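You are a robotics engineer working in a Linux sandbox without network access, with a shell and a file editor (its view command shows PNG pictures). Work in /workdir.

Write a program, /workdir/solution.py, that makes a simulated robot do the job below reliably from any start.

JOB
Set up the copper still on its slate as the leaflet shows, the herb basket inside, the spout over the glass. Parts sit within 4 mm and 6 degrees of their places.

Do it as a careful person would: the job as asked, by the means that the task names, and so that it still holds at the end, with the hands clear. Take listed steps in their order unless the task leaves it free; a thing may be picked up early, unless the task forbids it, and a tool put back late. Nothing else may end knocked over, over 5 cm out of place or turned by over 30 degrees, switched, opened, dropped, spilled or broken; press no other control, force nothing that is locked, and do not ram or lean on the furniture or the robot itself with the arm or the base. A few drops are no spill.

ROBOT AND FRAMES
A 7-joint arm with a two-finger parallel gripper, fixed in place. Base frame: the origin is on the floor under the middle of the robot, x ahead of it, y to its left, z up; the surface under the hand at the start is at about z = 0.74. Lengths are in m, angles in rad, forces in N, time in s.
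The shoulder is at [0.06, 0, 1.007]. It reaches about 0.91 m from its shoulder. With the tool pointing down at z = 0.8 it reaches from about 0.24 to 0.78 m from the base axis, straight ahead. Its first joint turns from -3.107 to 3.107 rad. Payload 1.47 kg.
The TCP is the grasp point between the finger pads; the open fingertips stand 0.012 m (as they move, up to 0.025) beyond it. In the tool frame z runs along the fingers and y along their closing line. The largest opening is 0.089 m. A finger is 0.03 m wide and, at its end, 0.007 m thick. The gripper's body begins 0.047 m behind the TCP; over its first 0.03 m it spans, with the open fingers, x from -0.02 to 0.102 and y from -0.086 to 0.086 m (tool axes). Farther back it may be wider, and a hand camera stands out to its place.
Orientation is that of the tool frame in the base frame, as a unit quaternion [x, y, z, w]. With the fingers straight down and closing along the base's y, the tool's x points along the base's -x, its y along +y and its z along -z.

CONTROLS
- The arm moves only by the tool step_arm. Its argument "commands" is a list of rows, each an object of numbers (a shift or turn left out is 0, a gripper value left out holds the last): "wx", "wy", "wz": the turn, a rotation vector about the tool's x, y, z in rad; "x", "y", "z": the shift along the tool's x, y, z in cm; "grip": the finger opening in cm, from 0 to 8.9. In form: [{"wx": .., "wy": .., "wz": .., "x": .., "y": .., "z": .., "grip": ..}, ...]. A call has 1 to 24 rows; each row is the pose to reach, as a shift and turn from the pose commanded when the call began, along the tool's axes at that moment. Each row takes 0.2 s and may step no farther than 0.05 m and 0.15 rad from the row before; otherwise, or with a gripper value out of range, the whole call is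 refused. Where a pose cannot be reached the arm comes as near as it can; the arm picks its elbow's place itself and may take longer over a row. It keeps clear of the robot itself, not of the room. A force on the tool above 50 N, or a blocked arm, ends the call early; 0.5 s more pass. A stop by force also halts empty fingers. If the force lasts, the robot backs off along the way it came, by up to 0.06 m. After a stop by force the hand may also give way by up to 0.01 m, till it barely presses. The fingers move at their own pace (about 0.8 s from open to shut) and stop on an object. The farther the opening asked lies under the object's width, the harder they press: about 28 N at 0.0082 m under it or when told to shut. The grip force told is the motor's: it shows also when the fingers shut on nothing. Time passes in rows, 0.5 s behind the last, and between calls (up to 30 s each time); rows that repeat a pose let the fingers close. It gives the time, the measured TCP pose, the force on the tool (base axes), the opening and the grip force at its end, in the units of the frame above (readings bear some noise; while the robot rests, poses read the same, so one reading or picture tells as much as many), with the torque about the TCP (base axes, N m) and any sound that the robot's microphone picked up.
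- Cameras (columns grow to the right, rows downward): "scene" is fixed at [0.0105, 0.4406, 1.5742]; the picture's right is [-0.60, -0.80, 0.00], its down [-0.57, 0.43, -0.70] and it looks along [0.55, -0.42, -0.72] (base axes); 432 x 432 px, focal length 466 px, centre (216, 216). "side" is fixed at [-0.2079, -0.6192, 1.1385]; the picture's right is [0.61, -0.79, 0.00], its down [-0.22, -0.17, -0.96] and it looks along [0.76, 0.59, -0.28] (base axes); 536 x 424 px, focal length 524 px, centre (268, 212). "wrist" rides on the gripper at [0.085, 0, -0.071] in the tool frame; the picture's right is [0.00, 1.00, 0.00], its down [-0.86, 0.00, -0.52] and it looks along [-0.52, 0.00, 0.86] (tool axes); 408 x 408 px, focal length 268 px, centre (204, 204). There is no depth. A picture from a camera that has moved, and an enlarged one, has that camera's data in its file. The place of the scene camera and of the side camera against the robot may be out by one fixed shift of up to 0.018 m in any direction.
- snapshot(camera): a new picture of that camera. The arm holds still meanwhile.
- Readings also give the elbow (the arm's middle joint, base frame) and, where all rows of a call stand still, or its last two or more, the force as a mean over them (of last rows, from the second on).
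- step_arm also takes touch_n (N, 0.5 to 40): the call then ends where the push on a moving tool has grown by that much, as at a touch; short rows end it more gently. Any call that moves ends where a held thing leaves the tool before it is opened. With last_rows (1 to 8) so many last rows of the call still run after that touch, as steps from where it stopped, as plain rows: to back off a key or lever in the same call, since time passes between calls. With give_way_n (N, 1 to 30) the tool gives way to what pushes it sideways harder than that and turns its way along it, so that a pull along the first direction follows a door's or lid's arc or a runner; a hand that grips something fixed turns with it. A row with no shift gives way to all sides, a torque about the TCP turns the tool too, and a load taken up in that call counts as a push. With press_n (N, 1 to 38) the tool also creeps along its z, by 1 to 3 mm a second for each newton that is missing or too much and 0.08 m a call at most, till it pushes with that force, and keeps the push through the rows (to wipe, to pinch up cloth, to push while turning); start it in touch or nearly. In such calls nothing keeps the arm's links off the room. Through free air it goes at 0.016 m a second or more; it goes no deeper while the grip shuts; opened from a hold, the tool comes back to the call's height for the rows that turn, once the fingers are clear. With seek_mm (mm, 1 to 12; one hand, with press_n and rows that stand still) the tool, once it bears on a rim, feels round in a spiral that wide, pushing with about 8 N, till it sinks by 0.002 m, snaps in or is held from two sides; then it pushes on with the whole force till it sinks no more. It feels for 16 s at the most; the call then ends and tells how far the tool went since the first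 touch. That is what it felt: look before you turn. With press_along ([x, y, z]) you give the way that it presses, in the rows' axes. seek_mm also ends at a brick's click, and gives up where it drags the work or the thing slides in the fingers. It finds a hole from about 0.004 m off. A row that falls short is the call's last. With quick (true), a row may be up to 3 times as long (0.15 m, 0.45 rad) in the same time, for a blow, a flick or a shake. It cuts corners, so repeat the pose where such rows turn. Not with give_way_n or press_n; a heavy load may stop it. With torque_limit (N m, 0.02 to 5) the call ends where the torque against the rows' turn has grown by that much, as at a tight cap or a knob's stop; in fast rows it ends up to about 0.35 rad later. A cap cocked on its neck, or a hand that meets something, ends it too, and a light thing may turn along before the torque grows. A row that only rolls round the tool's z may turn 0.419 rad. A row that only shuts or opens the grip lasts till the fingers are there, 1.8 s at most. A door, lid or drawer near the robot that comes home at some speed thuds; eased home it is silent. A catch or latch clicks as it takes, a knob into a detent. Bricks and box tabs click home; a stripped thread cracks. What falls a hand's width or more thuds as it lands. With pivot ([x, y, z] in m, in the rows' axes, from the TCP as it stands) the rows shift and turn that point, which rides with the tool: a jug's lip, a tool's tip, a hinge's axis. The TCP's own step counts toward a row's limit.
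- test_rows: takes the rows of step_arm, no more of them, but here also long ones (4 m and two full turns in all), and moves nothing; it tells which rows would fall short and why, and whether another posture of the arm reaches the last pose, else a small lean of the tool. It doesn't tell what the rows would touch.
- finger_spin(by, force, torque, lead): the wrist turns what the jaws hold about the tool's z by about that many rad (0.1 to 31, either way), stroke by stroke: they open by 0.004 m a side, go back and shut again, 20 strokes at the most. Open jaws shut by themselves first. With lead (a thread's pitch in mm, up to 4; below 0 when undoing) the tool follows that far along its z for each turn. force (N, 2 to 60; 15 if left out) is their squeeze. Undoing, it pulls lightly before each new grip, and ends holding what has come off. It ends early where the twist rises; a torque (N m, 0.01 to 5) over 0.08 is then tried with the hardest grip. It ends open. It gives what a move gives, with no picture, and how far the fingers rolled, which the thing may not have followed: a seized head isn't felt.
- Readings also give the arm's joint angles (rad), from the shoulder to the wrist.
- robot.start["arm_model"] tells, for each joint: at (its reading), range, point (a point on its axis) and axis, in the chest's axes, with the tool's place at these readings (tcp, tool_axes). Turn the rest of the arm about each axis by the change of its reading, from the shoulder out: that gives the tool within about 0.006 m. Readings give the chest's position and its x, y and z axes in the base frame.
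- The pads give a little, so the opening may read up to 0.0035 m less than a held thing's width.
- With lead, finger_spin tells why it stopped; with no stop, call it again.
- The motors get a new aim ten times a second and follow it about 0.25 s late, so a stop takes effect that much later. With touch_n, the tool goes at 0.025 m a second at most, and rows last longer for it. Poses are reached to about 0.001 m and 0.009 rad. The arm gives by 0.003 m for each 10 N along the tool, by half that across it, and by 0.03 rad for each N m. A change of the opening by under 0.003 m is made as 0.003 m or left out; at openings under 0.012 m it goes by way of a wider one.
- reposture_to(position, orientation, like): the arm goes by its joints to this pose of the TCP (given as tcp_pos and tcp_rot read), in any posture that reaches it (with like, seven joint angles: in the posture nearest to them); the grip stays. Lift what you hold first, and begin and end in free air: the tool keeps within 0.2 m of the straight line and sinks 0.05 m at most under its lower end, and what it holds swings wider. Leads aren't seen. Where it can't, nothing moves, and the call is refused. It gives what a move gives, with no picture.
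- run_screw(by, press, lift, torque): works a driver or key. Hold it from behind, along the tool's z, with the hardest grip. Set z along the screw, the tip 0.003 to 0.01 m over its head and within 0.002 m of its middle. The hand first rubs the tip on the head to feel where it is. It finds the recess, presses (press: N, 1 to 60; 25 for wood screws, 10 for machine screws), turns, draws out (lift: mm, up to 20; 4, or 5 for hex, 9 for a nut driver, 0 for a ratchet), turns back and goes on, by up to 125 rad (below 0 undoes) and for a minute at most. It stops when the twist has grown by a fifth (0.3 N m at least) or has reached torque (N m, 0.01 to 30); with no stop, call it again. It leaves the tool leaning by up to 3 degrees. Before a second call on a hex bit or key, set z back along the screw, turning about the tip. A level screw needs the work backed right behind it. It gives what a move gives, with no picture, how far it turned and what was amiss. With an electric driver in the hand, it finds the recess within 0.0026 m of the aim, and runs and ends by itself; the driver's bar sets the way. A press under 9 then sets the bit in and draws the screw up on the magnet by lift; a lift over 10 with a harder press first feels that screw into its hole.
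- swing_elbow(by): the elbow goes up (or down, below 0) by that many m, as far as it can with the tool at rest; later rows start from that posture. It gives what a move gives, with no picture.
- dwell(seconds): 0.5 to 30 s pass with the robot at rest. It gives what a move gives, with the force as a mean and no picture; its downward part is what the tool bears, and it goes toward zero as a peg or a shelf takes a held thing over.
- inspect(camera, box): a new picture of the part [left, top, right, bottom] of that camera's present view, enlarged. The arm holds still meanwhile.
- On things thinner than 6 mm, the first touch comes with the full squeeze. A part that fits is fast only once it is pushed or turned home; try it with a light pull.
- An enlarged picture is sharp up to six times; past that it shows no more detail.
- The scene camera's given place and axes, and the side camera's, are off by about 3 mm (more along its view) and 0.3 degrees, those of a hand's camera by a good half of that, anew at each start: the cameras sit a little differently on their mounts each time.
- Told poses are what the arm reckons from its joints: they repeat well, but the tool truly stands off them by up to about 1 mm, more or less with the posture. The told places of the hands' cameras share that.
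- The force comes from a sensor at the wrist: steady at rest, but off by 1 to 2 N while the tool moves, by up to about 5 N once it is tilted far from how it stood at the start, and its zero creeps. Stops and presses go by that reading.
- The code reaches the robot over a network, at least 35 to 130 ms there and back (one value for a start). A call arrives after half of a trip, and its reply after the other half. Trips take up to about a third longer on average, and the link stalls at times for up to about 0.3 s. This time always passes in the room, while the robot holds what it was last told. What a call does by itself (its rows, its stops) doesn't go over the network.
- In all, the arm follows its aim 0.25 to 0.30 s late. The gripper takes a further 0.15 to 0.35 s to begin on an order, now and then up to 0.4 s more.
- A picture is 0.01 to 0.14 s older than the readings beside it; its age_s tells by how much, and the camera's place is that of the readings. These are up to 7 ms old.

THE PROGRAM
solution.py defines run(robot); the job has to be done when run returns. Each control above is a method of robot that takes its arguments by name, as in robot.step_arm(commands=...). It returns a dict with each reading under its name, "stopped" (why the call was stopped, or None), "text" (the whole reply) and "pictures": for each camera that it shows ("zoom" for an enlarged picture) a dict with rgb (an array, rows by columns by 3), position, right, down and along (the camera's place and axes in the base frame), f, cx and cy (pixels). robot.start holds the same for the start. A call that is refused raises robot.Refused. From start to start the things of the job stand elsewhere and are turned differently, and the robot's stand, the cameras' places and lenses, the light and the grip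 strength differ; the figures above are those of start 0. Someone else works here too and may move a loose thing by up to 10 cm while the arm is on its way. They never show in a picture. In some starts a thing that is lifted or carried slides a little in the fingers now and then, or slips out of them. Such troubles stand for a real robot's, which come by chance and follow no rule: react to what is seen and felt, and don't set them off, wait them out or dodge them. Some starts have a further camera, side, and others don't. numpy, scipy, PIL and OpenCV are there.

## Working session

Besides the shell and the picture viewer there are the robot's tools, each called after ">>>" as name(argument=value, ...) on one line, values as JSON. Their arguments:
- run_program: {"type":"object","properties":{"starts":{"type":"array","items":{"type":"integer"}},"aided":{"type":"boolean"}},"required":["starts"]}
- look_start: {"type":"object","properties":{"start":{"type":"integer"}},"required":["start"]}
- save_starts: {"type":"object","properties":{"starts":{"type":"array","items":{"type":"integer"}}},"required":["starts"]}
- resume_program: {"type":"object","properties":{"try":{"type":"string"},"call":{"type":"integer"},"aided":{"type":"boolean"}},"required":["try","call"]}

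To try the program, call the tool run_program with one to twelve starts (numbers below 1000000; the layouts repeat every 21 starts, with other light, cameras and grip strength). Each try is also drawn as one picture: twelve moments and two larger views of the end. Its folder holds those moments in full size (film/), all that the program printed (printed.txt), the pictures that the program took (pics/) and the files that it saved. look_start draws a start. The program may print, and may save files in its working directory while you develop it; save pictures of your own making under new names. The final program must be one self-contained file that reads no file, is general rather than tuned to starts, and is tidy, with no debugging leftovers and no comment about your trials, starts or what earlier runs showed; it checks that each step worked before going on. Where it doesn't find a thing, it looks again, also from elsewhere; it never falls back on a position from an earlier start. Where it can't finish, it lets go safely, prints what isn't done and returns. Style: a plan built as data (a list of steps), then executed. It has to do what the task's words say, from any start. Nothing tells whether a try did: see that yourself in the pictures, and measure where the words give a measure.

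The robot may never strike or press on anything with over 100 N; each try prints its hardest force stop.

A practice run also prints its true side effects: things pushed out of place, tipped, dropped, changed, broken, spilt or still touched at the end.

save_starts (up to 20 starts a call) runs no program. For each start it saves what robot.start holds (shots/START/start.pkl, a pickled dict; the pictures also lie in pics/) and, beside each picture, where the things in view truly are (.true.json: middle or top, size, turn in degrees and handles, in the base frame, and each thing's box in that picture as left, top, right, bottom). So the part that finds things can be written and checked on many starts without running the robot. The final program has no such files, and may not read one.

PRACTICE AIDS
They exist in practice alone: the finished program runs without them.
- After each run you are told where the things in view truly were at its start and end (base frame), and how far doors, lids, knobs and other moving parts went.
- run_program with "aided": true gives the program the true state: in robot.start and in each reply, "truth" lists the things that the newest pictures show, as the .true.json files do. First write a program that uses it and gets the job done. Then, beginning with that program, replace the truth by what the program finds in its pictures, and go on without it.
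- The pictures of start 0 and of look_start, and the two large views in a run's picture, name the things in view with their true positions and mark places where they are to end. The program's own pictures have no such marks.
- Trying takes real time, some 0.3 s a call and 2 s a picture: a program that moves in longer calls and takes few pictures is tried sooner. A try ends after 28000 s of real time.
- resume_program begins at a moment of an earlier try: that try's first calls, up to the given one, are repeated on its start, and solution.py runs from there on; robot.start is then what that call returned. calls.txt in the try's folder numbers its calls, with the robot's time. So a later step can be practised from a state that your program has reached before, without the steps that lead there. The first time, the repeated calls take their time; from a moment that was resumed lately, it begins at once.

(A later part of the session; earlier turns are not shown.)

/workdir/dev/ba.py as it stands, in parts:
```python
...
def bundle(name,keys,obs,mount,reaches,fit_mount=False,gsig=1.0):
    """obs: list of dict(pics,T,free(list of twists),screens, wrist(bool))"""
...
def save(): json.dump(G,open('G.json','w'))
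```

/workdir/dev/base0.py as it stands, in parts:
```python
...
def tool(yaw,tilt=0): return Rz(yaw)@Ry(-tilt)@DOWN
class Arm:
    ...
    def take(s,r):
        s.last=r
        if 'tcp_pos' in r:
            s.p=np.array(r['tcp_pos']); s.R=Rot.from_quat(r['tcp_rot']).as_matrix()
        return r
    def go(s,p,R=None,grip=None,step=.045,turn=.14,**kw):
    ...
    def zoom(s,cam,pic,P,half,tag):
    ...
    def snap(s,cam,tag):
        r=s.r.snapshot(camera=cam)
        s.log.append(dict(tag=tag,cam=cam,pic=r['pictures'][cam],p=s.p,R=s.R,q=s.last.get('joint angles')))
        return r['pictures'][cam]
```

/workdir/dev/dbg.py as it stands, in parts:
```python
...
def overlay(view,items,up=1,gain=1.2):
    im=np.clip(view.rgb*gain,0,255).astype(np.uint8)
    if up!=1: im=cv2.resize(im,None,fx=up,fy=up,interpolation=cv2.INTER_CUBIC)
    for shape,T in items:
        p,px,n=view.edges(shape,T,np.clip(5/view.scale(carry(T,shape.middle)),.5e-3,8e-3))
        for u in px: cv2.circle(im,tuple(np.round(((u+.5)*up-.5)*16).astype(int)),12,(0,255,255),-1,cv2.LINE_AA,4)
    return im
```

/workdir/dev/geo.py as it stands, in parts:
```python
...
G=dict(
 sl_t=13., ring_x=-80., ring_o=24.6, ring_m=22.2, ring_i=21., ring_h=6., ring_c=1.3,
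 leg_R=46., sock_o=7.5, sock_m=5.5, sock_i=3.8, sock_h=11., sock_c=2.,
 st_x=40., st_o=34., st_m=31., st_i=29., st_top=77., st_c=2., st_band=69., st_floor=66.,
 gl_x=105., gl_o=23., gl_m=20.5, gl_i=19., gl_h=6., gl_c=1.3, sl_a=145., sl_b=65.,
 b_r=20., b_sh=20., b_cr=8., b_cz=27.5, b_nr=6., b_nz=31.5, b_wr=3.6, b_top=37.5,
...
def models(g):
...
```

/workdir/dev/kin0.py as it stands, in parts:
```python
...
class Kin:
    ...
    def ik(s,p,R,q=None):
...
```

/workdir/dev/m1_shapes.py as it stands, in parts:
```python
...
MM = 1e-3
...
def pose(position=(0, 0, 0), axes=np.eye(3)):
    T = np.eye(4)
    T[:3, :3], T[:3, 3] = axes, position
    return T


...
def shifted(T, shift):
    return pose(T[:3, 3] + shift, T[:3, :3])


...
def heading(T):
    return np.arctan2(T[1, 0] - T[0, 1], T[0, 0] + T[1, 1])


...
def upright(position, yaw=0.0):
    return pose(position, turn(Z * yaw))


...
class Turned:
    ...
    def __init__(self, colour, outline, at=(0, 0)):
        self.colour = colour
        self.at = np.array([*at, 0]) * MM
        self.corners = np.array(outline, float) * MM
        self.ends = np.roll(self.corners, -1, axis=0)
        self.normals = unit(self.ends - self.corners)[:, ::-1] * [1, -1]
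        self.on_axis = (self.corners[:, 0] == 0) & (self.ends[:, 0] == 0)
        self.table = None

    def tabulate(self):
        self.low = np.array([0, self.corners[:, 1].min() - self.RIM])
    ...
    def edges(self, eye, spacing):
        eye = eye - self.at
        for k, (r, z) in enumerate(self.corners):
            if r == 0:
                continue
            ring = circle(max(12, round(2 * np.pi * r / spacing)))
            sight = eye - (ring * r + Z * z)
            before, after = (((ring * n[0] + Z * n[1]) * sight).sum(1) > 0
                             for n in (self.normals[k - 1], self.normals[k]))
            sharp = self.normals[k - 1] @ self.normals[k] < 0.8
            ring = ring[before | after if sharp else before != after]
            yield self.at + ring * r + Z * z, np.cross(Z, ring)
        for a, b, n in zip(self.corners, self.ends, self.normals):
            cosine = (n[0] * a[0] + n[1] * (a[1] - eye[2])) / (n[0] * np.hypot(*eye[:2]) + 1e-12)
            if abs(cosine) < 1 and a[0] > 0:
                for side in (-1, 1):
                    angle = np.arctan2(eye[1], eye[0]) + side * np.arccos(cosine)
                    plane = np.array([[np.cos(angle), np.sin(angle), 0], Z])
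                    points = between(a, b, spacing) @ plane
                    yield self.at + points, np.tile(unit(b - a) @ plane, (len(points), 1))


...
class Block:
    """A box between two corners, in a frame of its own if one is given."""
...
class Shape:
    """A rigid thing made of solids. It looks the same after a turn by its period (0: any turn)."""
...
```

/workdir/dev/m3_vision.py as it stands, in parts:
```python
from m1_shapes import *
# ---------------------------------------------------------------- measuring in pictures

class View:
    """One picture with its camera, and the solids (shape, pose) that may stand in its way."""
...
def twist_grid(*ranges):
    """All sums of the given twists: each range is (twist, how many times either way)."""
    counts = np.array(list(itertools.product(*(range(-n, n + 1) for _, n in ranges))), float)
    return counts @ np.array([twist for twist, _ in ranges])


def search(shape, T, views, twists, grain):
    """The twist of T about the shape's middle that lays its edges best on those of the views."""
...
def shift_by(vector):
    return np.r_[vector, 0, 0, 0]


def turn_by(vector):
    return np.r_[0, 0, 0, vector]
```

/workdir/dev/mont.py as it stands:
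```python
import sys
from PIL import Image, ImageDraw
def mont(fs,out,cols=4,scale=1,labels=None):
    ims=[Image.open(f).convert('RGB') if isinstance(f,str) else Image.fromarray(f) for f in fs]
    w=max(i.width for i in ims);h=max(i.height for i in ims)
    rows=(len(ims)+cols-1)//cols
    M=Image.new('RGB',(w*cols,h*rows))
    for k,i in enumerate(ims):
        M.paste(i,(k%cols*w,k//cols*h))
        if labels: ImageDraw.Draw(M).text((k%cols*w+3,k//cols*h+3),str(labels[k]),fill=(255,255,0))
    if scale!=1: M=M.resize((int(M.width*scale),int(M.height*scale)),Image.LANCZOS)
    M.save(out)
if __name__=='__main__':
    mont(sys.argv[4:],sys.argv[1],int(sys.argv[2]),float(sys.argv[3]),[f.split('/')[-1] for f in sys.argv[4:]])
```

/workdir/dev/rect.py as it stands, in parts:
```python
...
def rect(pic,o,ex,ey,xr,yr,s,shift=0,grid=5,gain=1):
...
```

View /workdir/pics/m.png

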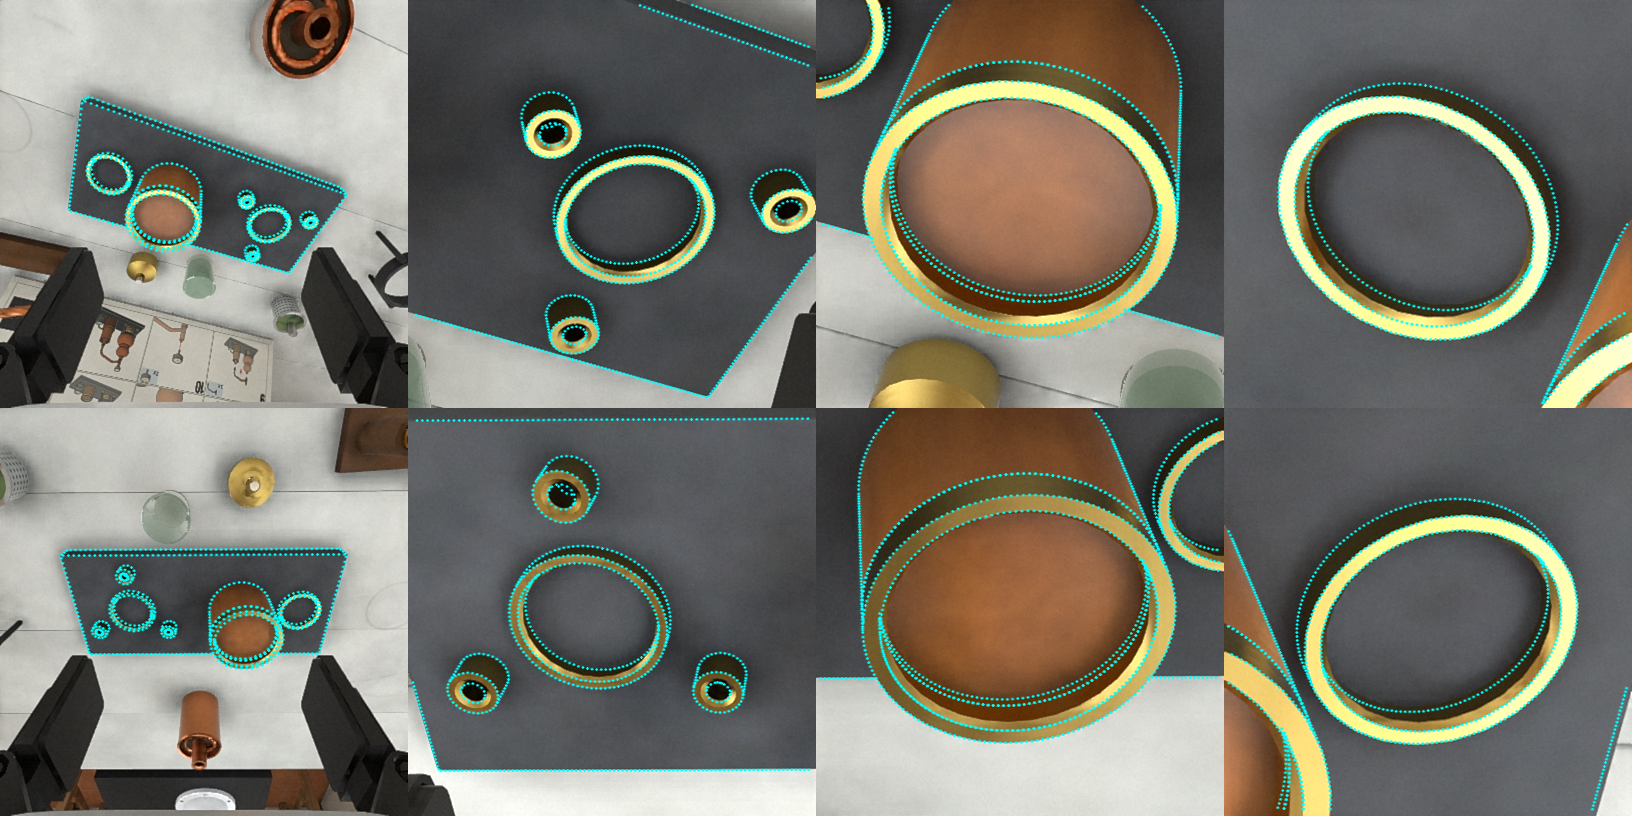

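```bash
cd /workdir/dev; python3 - <<'E'
s=open('m1_shapes.py').read()
s=s.replace("""        self.table = None

    def tab""","""        lengths = np.linalg.norm(self.ends - self.corners, axis=1)
        rounded = np.minimum(lengths, np.roll(lengths, 1)) > 4.5 * MM
        bends = (self.normals * np.roll(self.normals, 1, axis=0)).sum(1)
        self.sharp = bends < np.where(rounded, 0.7, 0.93)
        self.table = None

    def tab""")
s=s.replace("""            sharp = self.normals[k - 1] @ self.normals[k] < 0.8
            ring = ring[before | after if sharp else before != after]""","""            ring = ring[before | after if self.sharp[k] else before != after]""")
open('m1_shapes.py','w').write(s)
E
cat >> ba.py <<'E'
NOM=pose([.085,0,-.07],Rotation.from_matrix(np.array([[0,1,0],[-.8557,0,-.5175],[-.5175,0,.8557]]).T).as_matrix())
def tcp_pic(l):
    p=dict(l['pic']); C=pose(l['p'],l['R'])@NOM
    p.update(position=C[:3,3],right=C[:3,0],down=C[:3,1],along=C[:3,2]); return p
E
cat > t4.py <<'E'
from ba import *
L=pickle.load(open(f'../runs/006_start0/log.pkl','rb'))
G.update(sl_t=18,ring_x=-80,st_x=40,gl_x=106,leg_R=45.5,ring_o=24.4,ring_m=21.8,ring_i=20.6,ring_c=2,sock_o=8,sock_m=5.5,sock_i=3.9,sock_c=2.5,st_o=34,st_m=30.2,st_i=28.7,st_c=2.5,gl_o=22.4,gl_m=19.8,gl_i=18.6,gl_c=2,st_floor=65,st_band=69,sl_a=143.6,sl_b=64.3)
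keys=[k for k in G if k.split('_')[0] in('sl','ring','leg','sock','st','gl') and k not in('ring_x','st_x','sl_t')]
obs=[]
for i in range(0,20,4):
    obs.append(dict(pics=[tcp_pic(l) for l in L[i:i+4]],T=upright([.55,0,.74],-np.pi/2),wrist=True,free=[shift_by(X*.0005),shift_by(Y*.0005),shift_by(Z*.0005),turn_by(Z*.002),turn_by(X*.001),turn_by(Y*.001)]))
mount,S=bundle('slate',[],obs,pose([.001,0,-.001]),[2,1.5,1,1,.7],True)
mount,S=bundle('slate',keys,obs,mount,[1,.7,.7,.5,.5,.5,.5],True,.5)
for o in obs: print((o['T'][:3,3]-[.55,0,.74])*1000,np.array(o['q']))
save(); pickle.dump(mount,open('mount0.pkl','wb'))
mont([overlay(View(p,mount),[(S,o['T'])]) for o in (obs[0],obs[4]) for p in o['pics'][1:]],'../pics/m.png',3,1.3)
E
python3 t4.py
```

```text
slate q 0.75 rms 0.307 
mount [ 0.93  1.03 -1.54] [ 0.02 -0.12  0.09]
slate q 0.85 rms 0.262 ring_o=24.45(0.02) ring_m=21.77(0.02) ring_i=20.68(0.02) ring_h=6.08(0.05) ring_c=1.72(0.07) leg_R=45.49(0.02) sock_o=7.99(0.01) sock_m=5.52(0.02) sock_i=3.96(0.02) sock_h=11.09(0.05) sock_c=1.84(0.07) st_o=33.97(0.01) st_m=30.17(0.01) st_i=28.68(0.01) st_top=76.84(0.05) st_c=1.66(0.03) st_band=67.94(0.05) st_floor=65.57(0.07) gl_x=105.98(0.03) gl_o=22.46(0.01) gl_m=19.80(0.02) gl_i=18.66(0.01) gl_h=5.94(0.05) gl_c=1.45(0.06) sl_a=143.90(0.04) sl_b=64.25(0.02)
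mount [ 0.89  0.38 -1.52] [-0.12 -0.13  0.01]
[-0.18 -0.01 -0.47] [0.81 0.84 0.84 0.88]
[-0.25  0.25  0.13] [0.82 0.87 0.86 0.84]
[-0.25  0.17  0.03] [0.82 0.85 0.85 0.9 ]
[-0.24  0.21  0.09] [0.79 0.89 0.88 0.88]
[ 0.08 -0.02  0.08] [0.82 0.86 0.81 0.85]
```

View /workdir/pics/m.png

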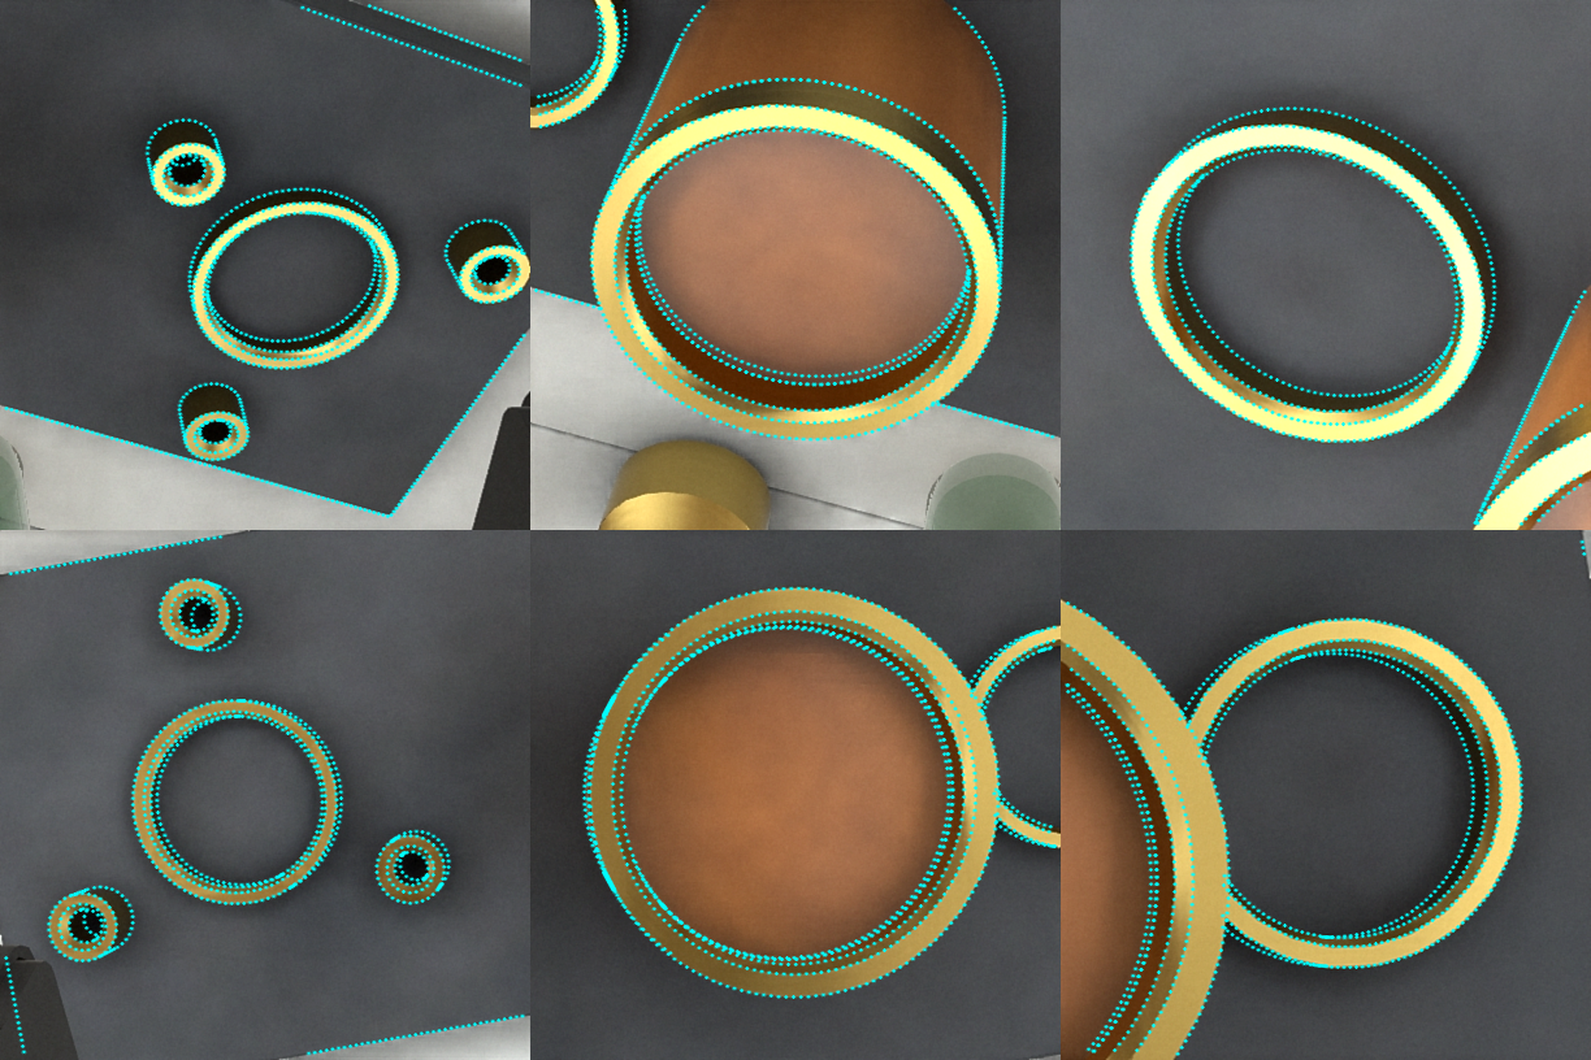

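```bash
cd /workdir; cat > solution.py <<'E'
import sys; sys.path.insert(0,'/workdir/dev')
from kin0 import *
def run(robot):
    A=Arm(robot); K=Kin(robot.start)
    T={t['name']:t for t in robot.start['truth']}
    def rep(p,R):
        q=K.ik(np.array(p),R)
        if q is None: return False
        r=A.take(robot.reposture_to(position=list(map(float,p)),orientation=list(map(float,Rot.from_matrix(R).as_quat())),like=list(map(float,q))))
        return True
    def grip(w):
        r=A.take(robot.step_arm(commands=[dict(grip=w*100)]))
    def look(c,yaw,tilt,dist):
        R=tool(yaw,np.radians(tilt))
        return np.array(c)-R@(np.array([.085,0,-.071])+dist*np.array([-.518,0,.856])),R
    side=robot.start['pictures']['side']
    show=np.array([.28,-.33,1.03]); v=show-side['position']; vy=np.arctan2(v[1],v[0])
    try:
      for a in (np.pi,np.pi/2):
        rep(show,tool(vy+a))
        for w in (.089,.05,.015):
            grip(w); A.take(robot.dwell(seconds=.5))
            A.zoom('side',side,show+[0,0,.07],.125,'hand %.3f'%w)
            if a==np.pi: A.snap('wrist','fingers %.3f'%w)
            if a!=np.pi: break
      A.zoom('side',side,show+[0,0,.14],.2,'hand all')
      grip(.089)
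      for n,t in T.items():
        if n in('slate still base','copper still leaflet'): continue
        c=np.array(t['centre']); b=np.arctan2(c[1],c[0]-.06); got=0
        for yaw,tilt in ((20,0),(75,0),(-75,0),(-30,15),(180,-25),(130,0),(-130,0),(30,30)):
            if got>=4: break
            p,R=look(c,b+np.radians(yaw),tilt,.27 if 'pipe' in n else .22)
            if p[0]>.7 or p[2]<.86: continue
            if K.ik(p,R) is None: continue
            A.go([*A.p[:2],max(A.p[2],.93)])
            if not rep(p+[0,0,max(0,.93-p[2])],R): continue
            A.go(p,R); A.take(robot.dwell(seconds=.5)); got+=1
            Rc=R@np.array([[0,1,0],[-.8557,0,-.5175],[-.5175,0,.8557]]).T
            pic=dict(position=A.p+R@[.085,0,-.07],right=Rc[:,0],down=Rc[:,1],along=Rc[:,2],f=268.2,cx=204,cy=204,rgb=np.zeros((408,408)))
            r=A.zoom('wrist',pic,c,np.linalg.norm(t['size'])*.5,n); A.log[-1]['truth']=r['truth']
        print(n,got)
    finally:
        pickle.dump(A.log,open('log.pkl','wb'))
E
```

```text
(no output)
```

>>> run_program(starts=[0], aided=true)

```text
start 0: the program ran to its end; ended at 296 s after 219 calls; force stops 0; side effects: none; picture: runs/007_start0/film.png
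truly, at the start (base frame, m): spirit burner middle [0.679, -0.042, 0.759], turned 141.0 degrees; collecting glass middle [0.654, 0.032, 0.762], turned 6.0 degrees; iron trivet middle [0.549, 0.267, 0.768], turned -89.0 degrees; copper boiler middle [0.712, 0.326, 0.779], turned 48.0 degrees; herb basket middle [0.686, 0.181, 0.767], turned 105.0 degrees; onion dome middle [0.459, -0.399, 0.776], turned -54.0 degrees; cooling pot middle [0.357, 0.009, 0.787], turned 173.0 degrees; swan neck pipe middle [0.716, -0.198, 0.803], turned -87.0 degrees; thermometer middle [0.598, -0.389, 0.756], turned 26.0 degrees; slate still base middle [0.55, 0.0, 0.778], turned -90.0 degrees; pipe holder middle [0.717, -0.223, 0.774], turned -87.0 degrees
truly, at the end (base frame, m): spirit burner middle [0.679, -0.042, 0.759], turned 141.0 degrees; collecting glass middle [0.654, 0.032, 0.762], turned 6.0 degrees; iron trivet middle [0.549, 0.267, 0.768], turned -89.0 degrees; copper boiler middle [0.712, 0.326, 0.779], turned 48.0 degrees; herb basket middle [0.686, 0.181, 0.767], turned 105.0 degrees; onion dome middle [0.459, -0.399, 0.776], turned -54.0 degrees; cooling pot middle [0.357, 0.009, 0.787], turned 173.0 degrees; swan neck pipe middle [0.716, -0.198, 0.803], turned -87.0 degrees; thermometer middle [0.598, -0.389, 0.756], turned 26.0 degrees; pipe holder middle [0.717, -0.223, 0.774], turned -87.0 degrees; slate still base middle [0.55, 0.0, 0.778], turned -90.0 degrees; copper still leaflet middle [0.866, -0.003, 0.873], turned -91.0 degrees
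spirit burner 4
collecting glass 4
iron trivet 4
copper boiler 4
herb basket 4
onion dome 4
cooling pot 4
swan neck pipe 4
thermometer 4
pipe holder 4
```

```bash
cd /workdir/dev; cat > t5.py <<'E'
from rect import *
L=pickle.load(open(f'../runs/007_start0/log.pkl','rb'))
v=np.array([.28,-.33,0])-[-0.2079,-0.6192,0]; v/=np.linalg.norm(v); ex=np.array([v[1],-v[0],0])
sh=ex*(-.009)+np.array([0,0,-.003])
P=[l for l in L if 'hand' in l['tag']]
ims=[rect(l['pic'],l['p'],ex,[0,0,1],(-120,120),(-30,210),2.2,sh,10,1.4) for l in P[:4]]+[rect(P[4]['pic'],P[4]['p'],ex,[0,0,1],(-200,200),(-30,370),1.32,sh,20,1.2)]
ims.append(np.hstack([l['pic']['rgb'][::1,100:276] for l in L if 'fingers' in l['tag']]))
mont(ims,'../pics/m.png',3)
E
python3 t5.py
```

```text
(no output)
```

View /workdir/pics/m.png

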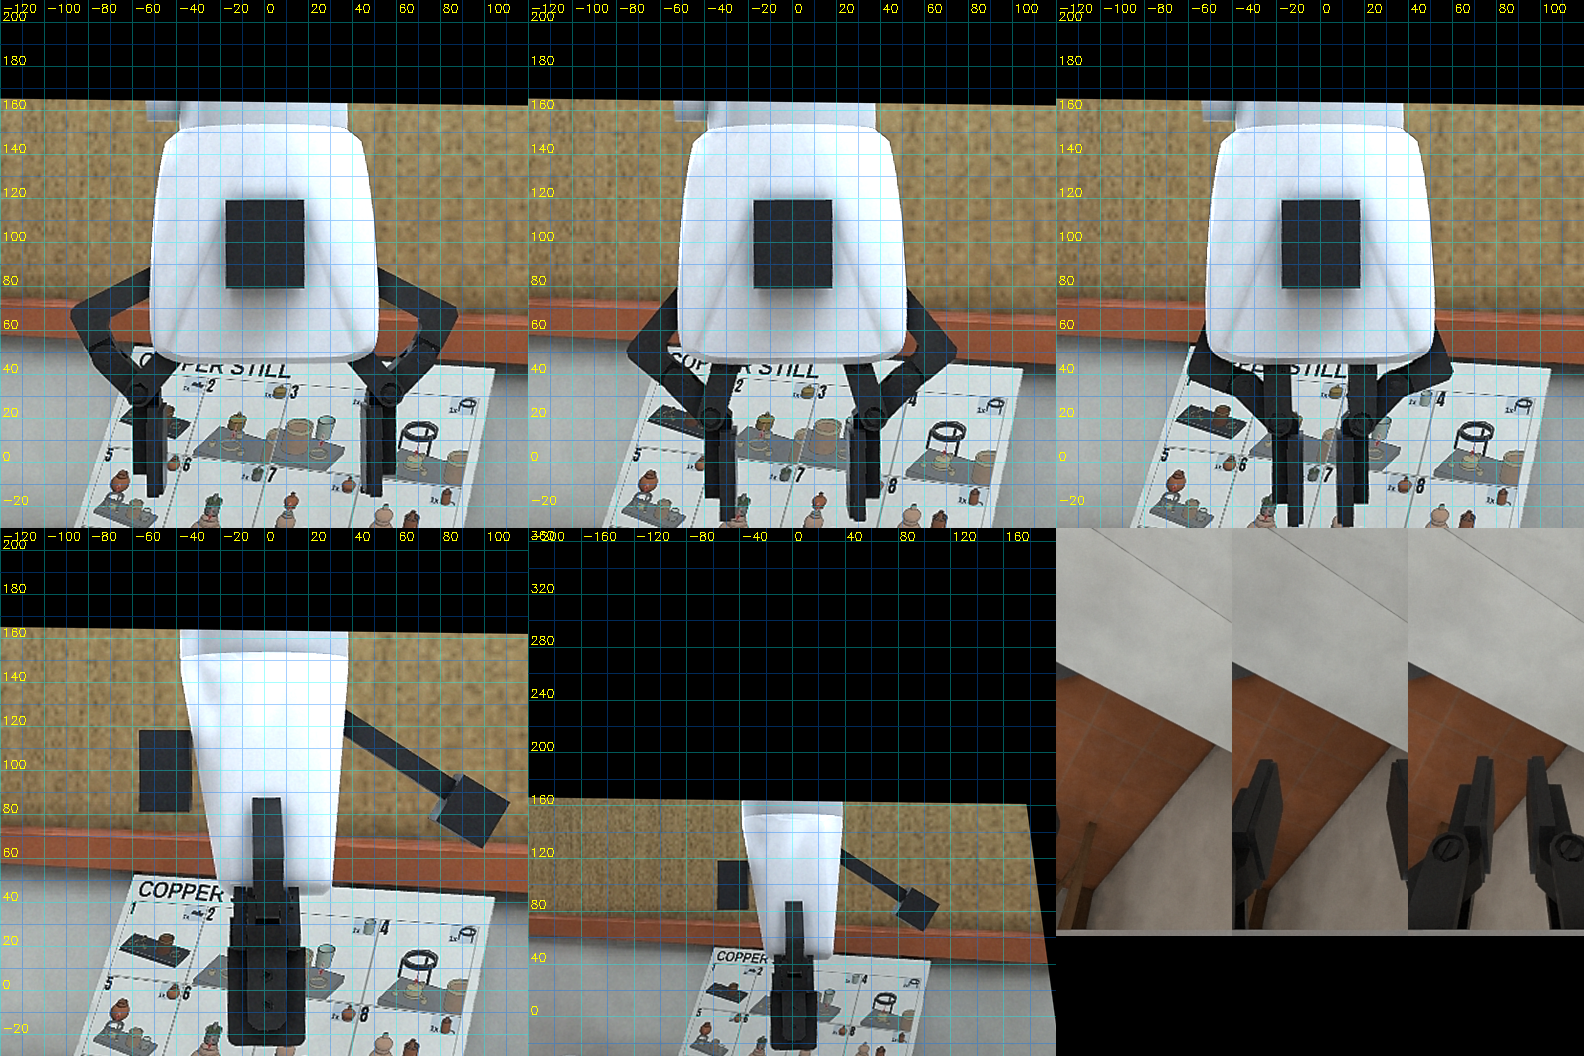

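```bash
cd /workdir/dev; cat > hand0.py <<'E'
from m1_shapes import *
import functools
def tip(opening):
    sine = (0.035465 - (0.0889 - opening) / 2) / 0.055
    return 0.055 * np.sqrt(1 - sine ** 2) - 0.030
def fingers(opening):
    y, z = opening / 2 / MM, tip(opening) / MM
    spans = [(16, y, y + 7, z - 42, z), (8, y + 7, y + 14, z - 42, z - 8), (15, y + 2, y + 26, z - 58, z - 38),
             (11, y + 2, y + 38, z - 68, z - 48), (7, 20, min(87, y + 51), -90, z - 58)]
    return [Block('iron', (-x, min(s * a, s * b), low), (x, max(s * a, s * b), high))
            for x, a, b, low, high in spans for s in (-1, 1)]
@functools.lru_cache(None)
def fshape(o): return Shape(fingers(o)+[Block('white',(-24,-52,-100),(30,52,-46))],2*np.pi,8*MM)
E
cat > t6.py <<'E'
from ba import *; from hand0 import *
L=pickle.load(open(f'../runs/007_start0/log.pkl','rb'))
Lp=sum([pickle.load(open(f'../runs/00{i}_start0/log.pkl','rb')) for i in (4,5,6)],[])
mount=pickle.load(open('mount0.pkl','rb'))
N={'burner':('spirit burner','b'),'glass':('collecting glass','g'),'trivet':('iron trivet','t'),'boiler':('copper boiler','B'),'basket':('herb basket','k'),'dome':('onion dome','d'),'pot':('cooling pot','p'),'pipe':('swan neck pipe','n'),'thermometer':('thermometer','m'),'holder':('pipe holder','h')}
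v=np.array([.28,-.33,0])-[-0.2079,-0.6192,0]; v/=np.linalg.norm(v); ex=np.array([v[1],-v[0],0]); vy=np.arctan2(v[1],v[0])
sh=ex*(-.009)+np.array([0,0,-.003])+v*.004
C={'burner':([.28,-.33,1.1063],0),'glass':([.279,-.33,1.095],0),'trivet':([.2794,-.3295,1.0885],0),'boiler':([.284,-.327,1.0748],0),'basket':([.281,-.329,1.0895],1),'dome':([.279,-.331,1.080],0),'pot':([.2798,-.3302,1.0793],1),'thermometer':([.279,-.3305,1.099],0),'pipe':(np.array([.28,-.331,1.0863])-ex*.06,1)}
G['t_R']=45.5
import sys
ims=[]
for n in sys.argv[1:]:
    long,pre=N[n]; S=models(G)[n](); obs=[]
    for l in [l for l in L if l['tag']==long]:
        t=[t for t in l['truth'] if t['name']==long][0]
        off={'pot':-.0185,'pipe':-.06,'holder':-.085}.get(n,0); a=np.radians(t['yaw'])
        T=upright([t['centre'][0]+off*np.cos(a),t['centre'][1]+off*np.sin(a),.74+(.016 if n=='pipe' else 0)],a)
        scr=[(fshape(.0889),pose(l['p'],l['R']))]
        if n=='holder': scr.append((models(G)['pipe'](),shifted(T,Z*.016)))
        if n=='pipe': scr.append((models(G)['holder'](),shifted(T,-Z*.016)))
        pic=tcp_pic(l); vw=View(pic,mount,scr)
        if n=='trivet':
            T,s=search(S,shifted(T,0),[vw],twist_grid((shift_by(X*.001),5),(shift_by(Y*.001),5),(turn_by(Z*.05),21)),.001)
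        T,s=search(S,T,[vw],twist_grid((shift_by(X*.0005),5),(shift_by(Y*.0005),5)),.0005)
        obs.append(dict(pics=[pic],T=T,wrist=True,screens=scr,free=[shift_by(X*.001),shift_by(Y*.001),shift_by(Z*.0001),turn_by(Z*.02)]))
    # tie the views to one common place
    cm=np.mean([o['T'][:3,3] for o in obs],0)
    for o in obs: o['T'][:3,3]=cm; o['free'][0]=shift_by(X*.0003); o['free'][1]=shift_by(Y*.0003)
    if n in C:
        P=[l for l in Lp if l['tag']==long+' profile'][C[n][1]:]
        pics=[{**l['pic'],'position':l['pic']['position']+sh} for l in P]
        yaw={'trivet':np.radians(61),'pot':np.radians(-60),'pipe':np.radians(-59)}.get(n,0)
        T=upright(C[n][0],yaw); l=P[0]
        w={'burner':.04,'glass':.04,'trivet':.084,'boiler':.05,'basket':.012,'dome':.019,'pot':.056,'thermometer':.03,'pipe':.01}[n]
        scr=[(fshape(w),pose(l['p'],l['R']))]
        T,s=search(S,T,[View(p,np.eye(4),scr) for p in pics],twist_grid((shift_by(ex*.0005),5),(shift_by(Z*.0005),5),(turn_by(Z*.05),21 if n=='trivet' else 0)),.0005)
        obs.append(dict(pics=pics,T=T,wrist=False,screens=scr,free=[shift_by(ex*.002),shift_by(v*.003),shift_by(Z*.002),turn_by(Z*.02),turn_by(X*.01),turn_by(Y*.01)]))
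    keys=[k for k in G if k.split('_')[0]==pre or (k[0]==pre and k[1].isdigit())]
    if n=='pipe': keys.remove('n_L')
    _,S=bundle(n,keys,obs,mount,[2,1.5,1,1,.7,.7,.5,.5,.5] if n!='holder' else [4,3,3,2,2,2,1.5,1,1,.7,.7],False,.7 if n!='holder' else 3)
    print(cm,[((o['T'][:3,3]-o['T0'][:3,3])*1000).round(1).tolist() for o in obs],np.degrees(heading(obs[0]['T'])))
    for o in obs[:2]+obs[-1:]: ims.append(overlay(View(o['pics'][0],mount if o['wrist'] else np.eye(4),o['screens']),[(S,o['T'])])[:408,-472:][:,:408] if not o['wrist'] else overlay(View(o['pics'][0],mount,o['screens']),[(S,o['T'])]))
save()
mont(ims,'../pics/m.png',6,.8)
E
python3 t6.py burner glass trivet boiler basket dome pot pipe thermometer holder
```

```text
burner q 0.84 rms 0.079 b_r=19.85(0.02) b_sh=20.03(0.05) b_cr=7.90(0.04) b_cz=27.08(0.06) b_nr=5.98(0.02) b_nz=31.05(0.07) b_wr=3.54(0.04) b_top=37.06(0.08)
[ 0.68 -0.04  0.74] [[0.1, -0.2, 0.0], [0.6, -0.4, -0.0], [0.1, 0.3, -0.0], [0.0, 0.0, -0.1], [-1.5, -0.8, 0.1]] 140.99999835960443
glass q 0.59 rms 0.149 g_r0=17.85(0.03) g_r1=20.15(0.02) g_h=44.83(0.06) g_i1=19.65(0.02) g_i0=16.04(0.19) g_f=6.34(0.36)
[0.65 0.03 0.74] [[-0.4, -0.3, -0.0], [-0.4, 0.0, 0.0], [-0.4, -0.1, -0.1], [-0.8, -0.2, -0.1], [-1.3, -0.6, -0.5]] 5.999361545859134
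trivet q 0.85 rms 0.108 t_o=42.28(0.02) t_m=37.76(0.03) t_i=36.91(0.02) t_lo=42.14(0.06) t_hi=56.04(0.05) t_c=1.12(0.05) t_R=45.43(0.02) t_r=3.40(0.01) t_top=53.95(0.07)
[0.55 0.27 0.74] [[-0.1, 0.0, 0.1], [0.3, 0.2, 0.0], [-0.4, 0.3, -0.1], [-0.3, -0.1, -0.0], [-2.1, -1.0, 0.1]] -89.02399627612846
boiler q 0.73 rms 0.153 B_foot=35.29(0.11) B_step=8.90(0.09) B1=41.73(0.10) B2=45.84(0.06) B3=46.51(0.06) B4=45.48(0.04) B5=42.11(0.08) B6=34.26(0.16) B_nz=59.82(0.07) B_n=24.96(0.03) B_fl=28.94(0.03) B_f0=62.77(0.06) B_f1=65.86(0.06) B_top=77.82(0.06) B_m=24.25(0.66) B_i=21.27(0.03) B_c=0.37(0.06)
[0.71 0.33 0.74] [[-0.0, -0.0, -0.1], [0.0, -0.2, 0.1], [0.1, 0.1, 0.0], [-0.0, 0.2, 0.0], [-4.1, -2.5, 0.4]] 48.0000055197057
basket q 0.84 rms 0.084 k_r=20.63(0.03) k_f0=33.77(0.06) k_f1=35.80(0.05) k_fr=23.72(0.02) k_in=19.90(0.02) k_hz=37.71(0.07) k_kr=6.03(0.02) k_top=54.73(0.07) k_tr=4.54(0.05)
[0.69 0.18 0.74] [[-0.2, 0.1, -0.1], [-0.1, 0.3, 0.1], [-0.0, 0.2, 0.0], [0.3, -0.2, 0.0], [-3.8, -2.4, 0.3]] 105.0003141136511
dome q 0.79 rms 0.121 d_s=28.89(0.04) d_sz=13.93(0.24) d1=33.53(0.05) d2=35.74(0.04) d3=33.49(0.04) d4=24.35(0.13) d5=11.99(0.08) d_nz=55.08(0.07) d_n=9.50(0.02) d_top=72.02(0.05) d_m=6.84(0.04) d_i=5.58(0.04) d_c=1.74(0.09)
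[ 0.46 -0.4   0.74] [[-0.1, 0.1, -0.0], [0.1, 0.1, -0.0], [0.1, 0.2, -0.0], [-0.0, -0.0, 0.0], [-3.6, -2.4, 0.1]] -54.000291686294815
pot q 0.67 rms 0.169 p_r=27.85(0.03) p_top=74.82(0.07) p_lip=27.96(0.03) p_lm=27.01(0.04) p_i=26.38(0.04) p_w=61.99(0.13) p_n=9.70(0.03) p_ntop=95.08(0.07) p_m=6.78(0.05) p_ni=5.45(0.05) p_c=1.54(0.10) p_sr=2.47(0.03) p_z0=20.91(0.16) p_z1=17.14(0.19) p_x1=56.78(0.18) p_x2=61.37(0.19)
[0.37 0.01 0.74] [[0.0, -0.1, 0.0], [-0.1, -0.1, -0.1], [-0.1, 0.3, 0.0], [-0.2, -0.0, -0.0], [-4.9, -3.0, 0.3]] 172.87649494629937
pipe q 0.82 rms 0.174 n_r=4.94(0.02) n_cr=8.45(0.04) n_c0=13.99(0.07) n_c1=18.10(0.07) n_dz=37.08(0.12) n_tr=6.96(0.03) n_top=93.19(0.11) n_m=4.29(0.06) n_i=3.02(0.05) n_za=63.34(0.15) n_zb=76.11(0.12) n_zc=77.79(0.13) n_zd=77.97(0.13) n_ze=67.35(0.09) n_zf=64.44(0.14) n_xg=117.11(0.13) n_br=73.16(0.12)
[ 0.71 -0.14  0.76] [[-0.2, -0.1, -0.1], [-0.3, 0.1, 0.0], [-0.5, -0.1, -0.0], [-0.2, 0.1, 0.0], [-1.1, -0.6, 0.0]] -86.71552093256096
thermometer q 0.79 rms 0.079 m_r=14.94(0.02) m_lo=20.98(0.10) m_top=32.08(0.10) m_i=12.98(0.02) m_sr=2.58(0.06) m_cz=17.73(0.15)
[ 0.6  -0.39  0.74] [[0.1, 0.1, 0.0], [-0.1, -0.0, 0.0], [-0.2, 0.2, -0.0], [-0.2, 0.3, -0.0], [1.5, 1.0, -0.3]] 25.999728789034865
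holder q 0.81 rms 0.177 h_x0=-19.66(0.10) h_x1=189.82(0.11) h_w=24.65(0.04) h_t=11.47(0.09) h_r=11.80(0.04) h_a=66.87(0.16) h_b=29.64(0.22) h_cx=169.92(0.13) h_c=32.81(0.20) h_cr=7.92(0.11)
[ 0.71 -0.14  0.74] [[-0.1, 0.6, 0.1], [-0.2, 0.4, 0.1], [-0.4, 0.5, -0.0], [0.1, 0.3, 0.0]] -86.69153505431251
```

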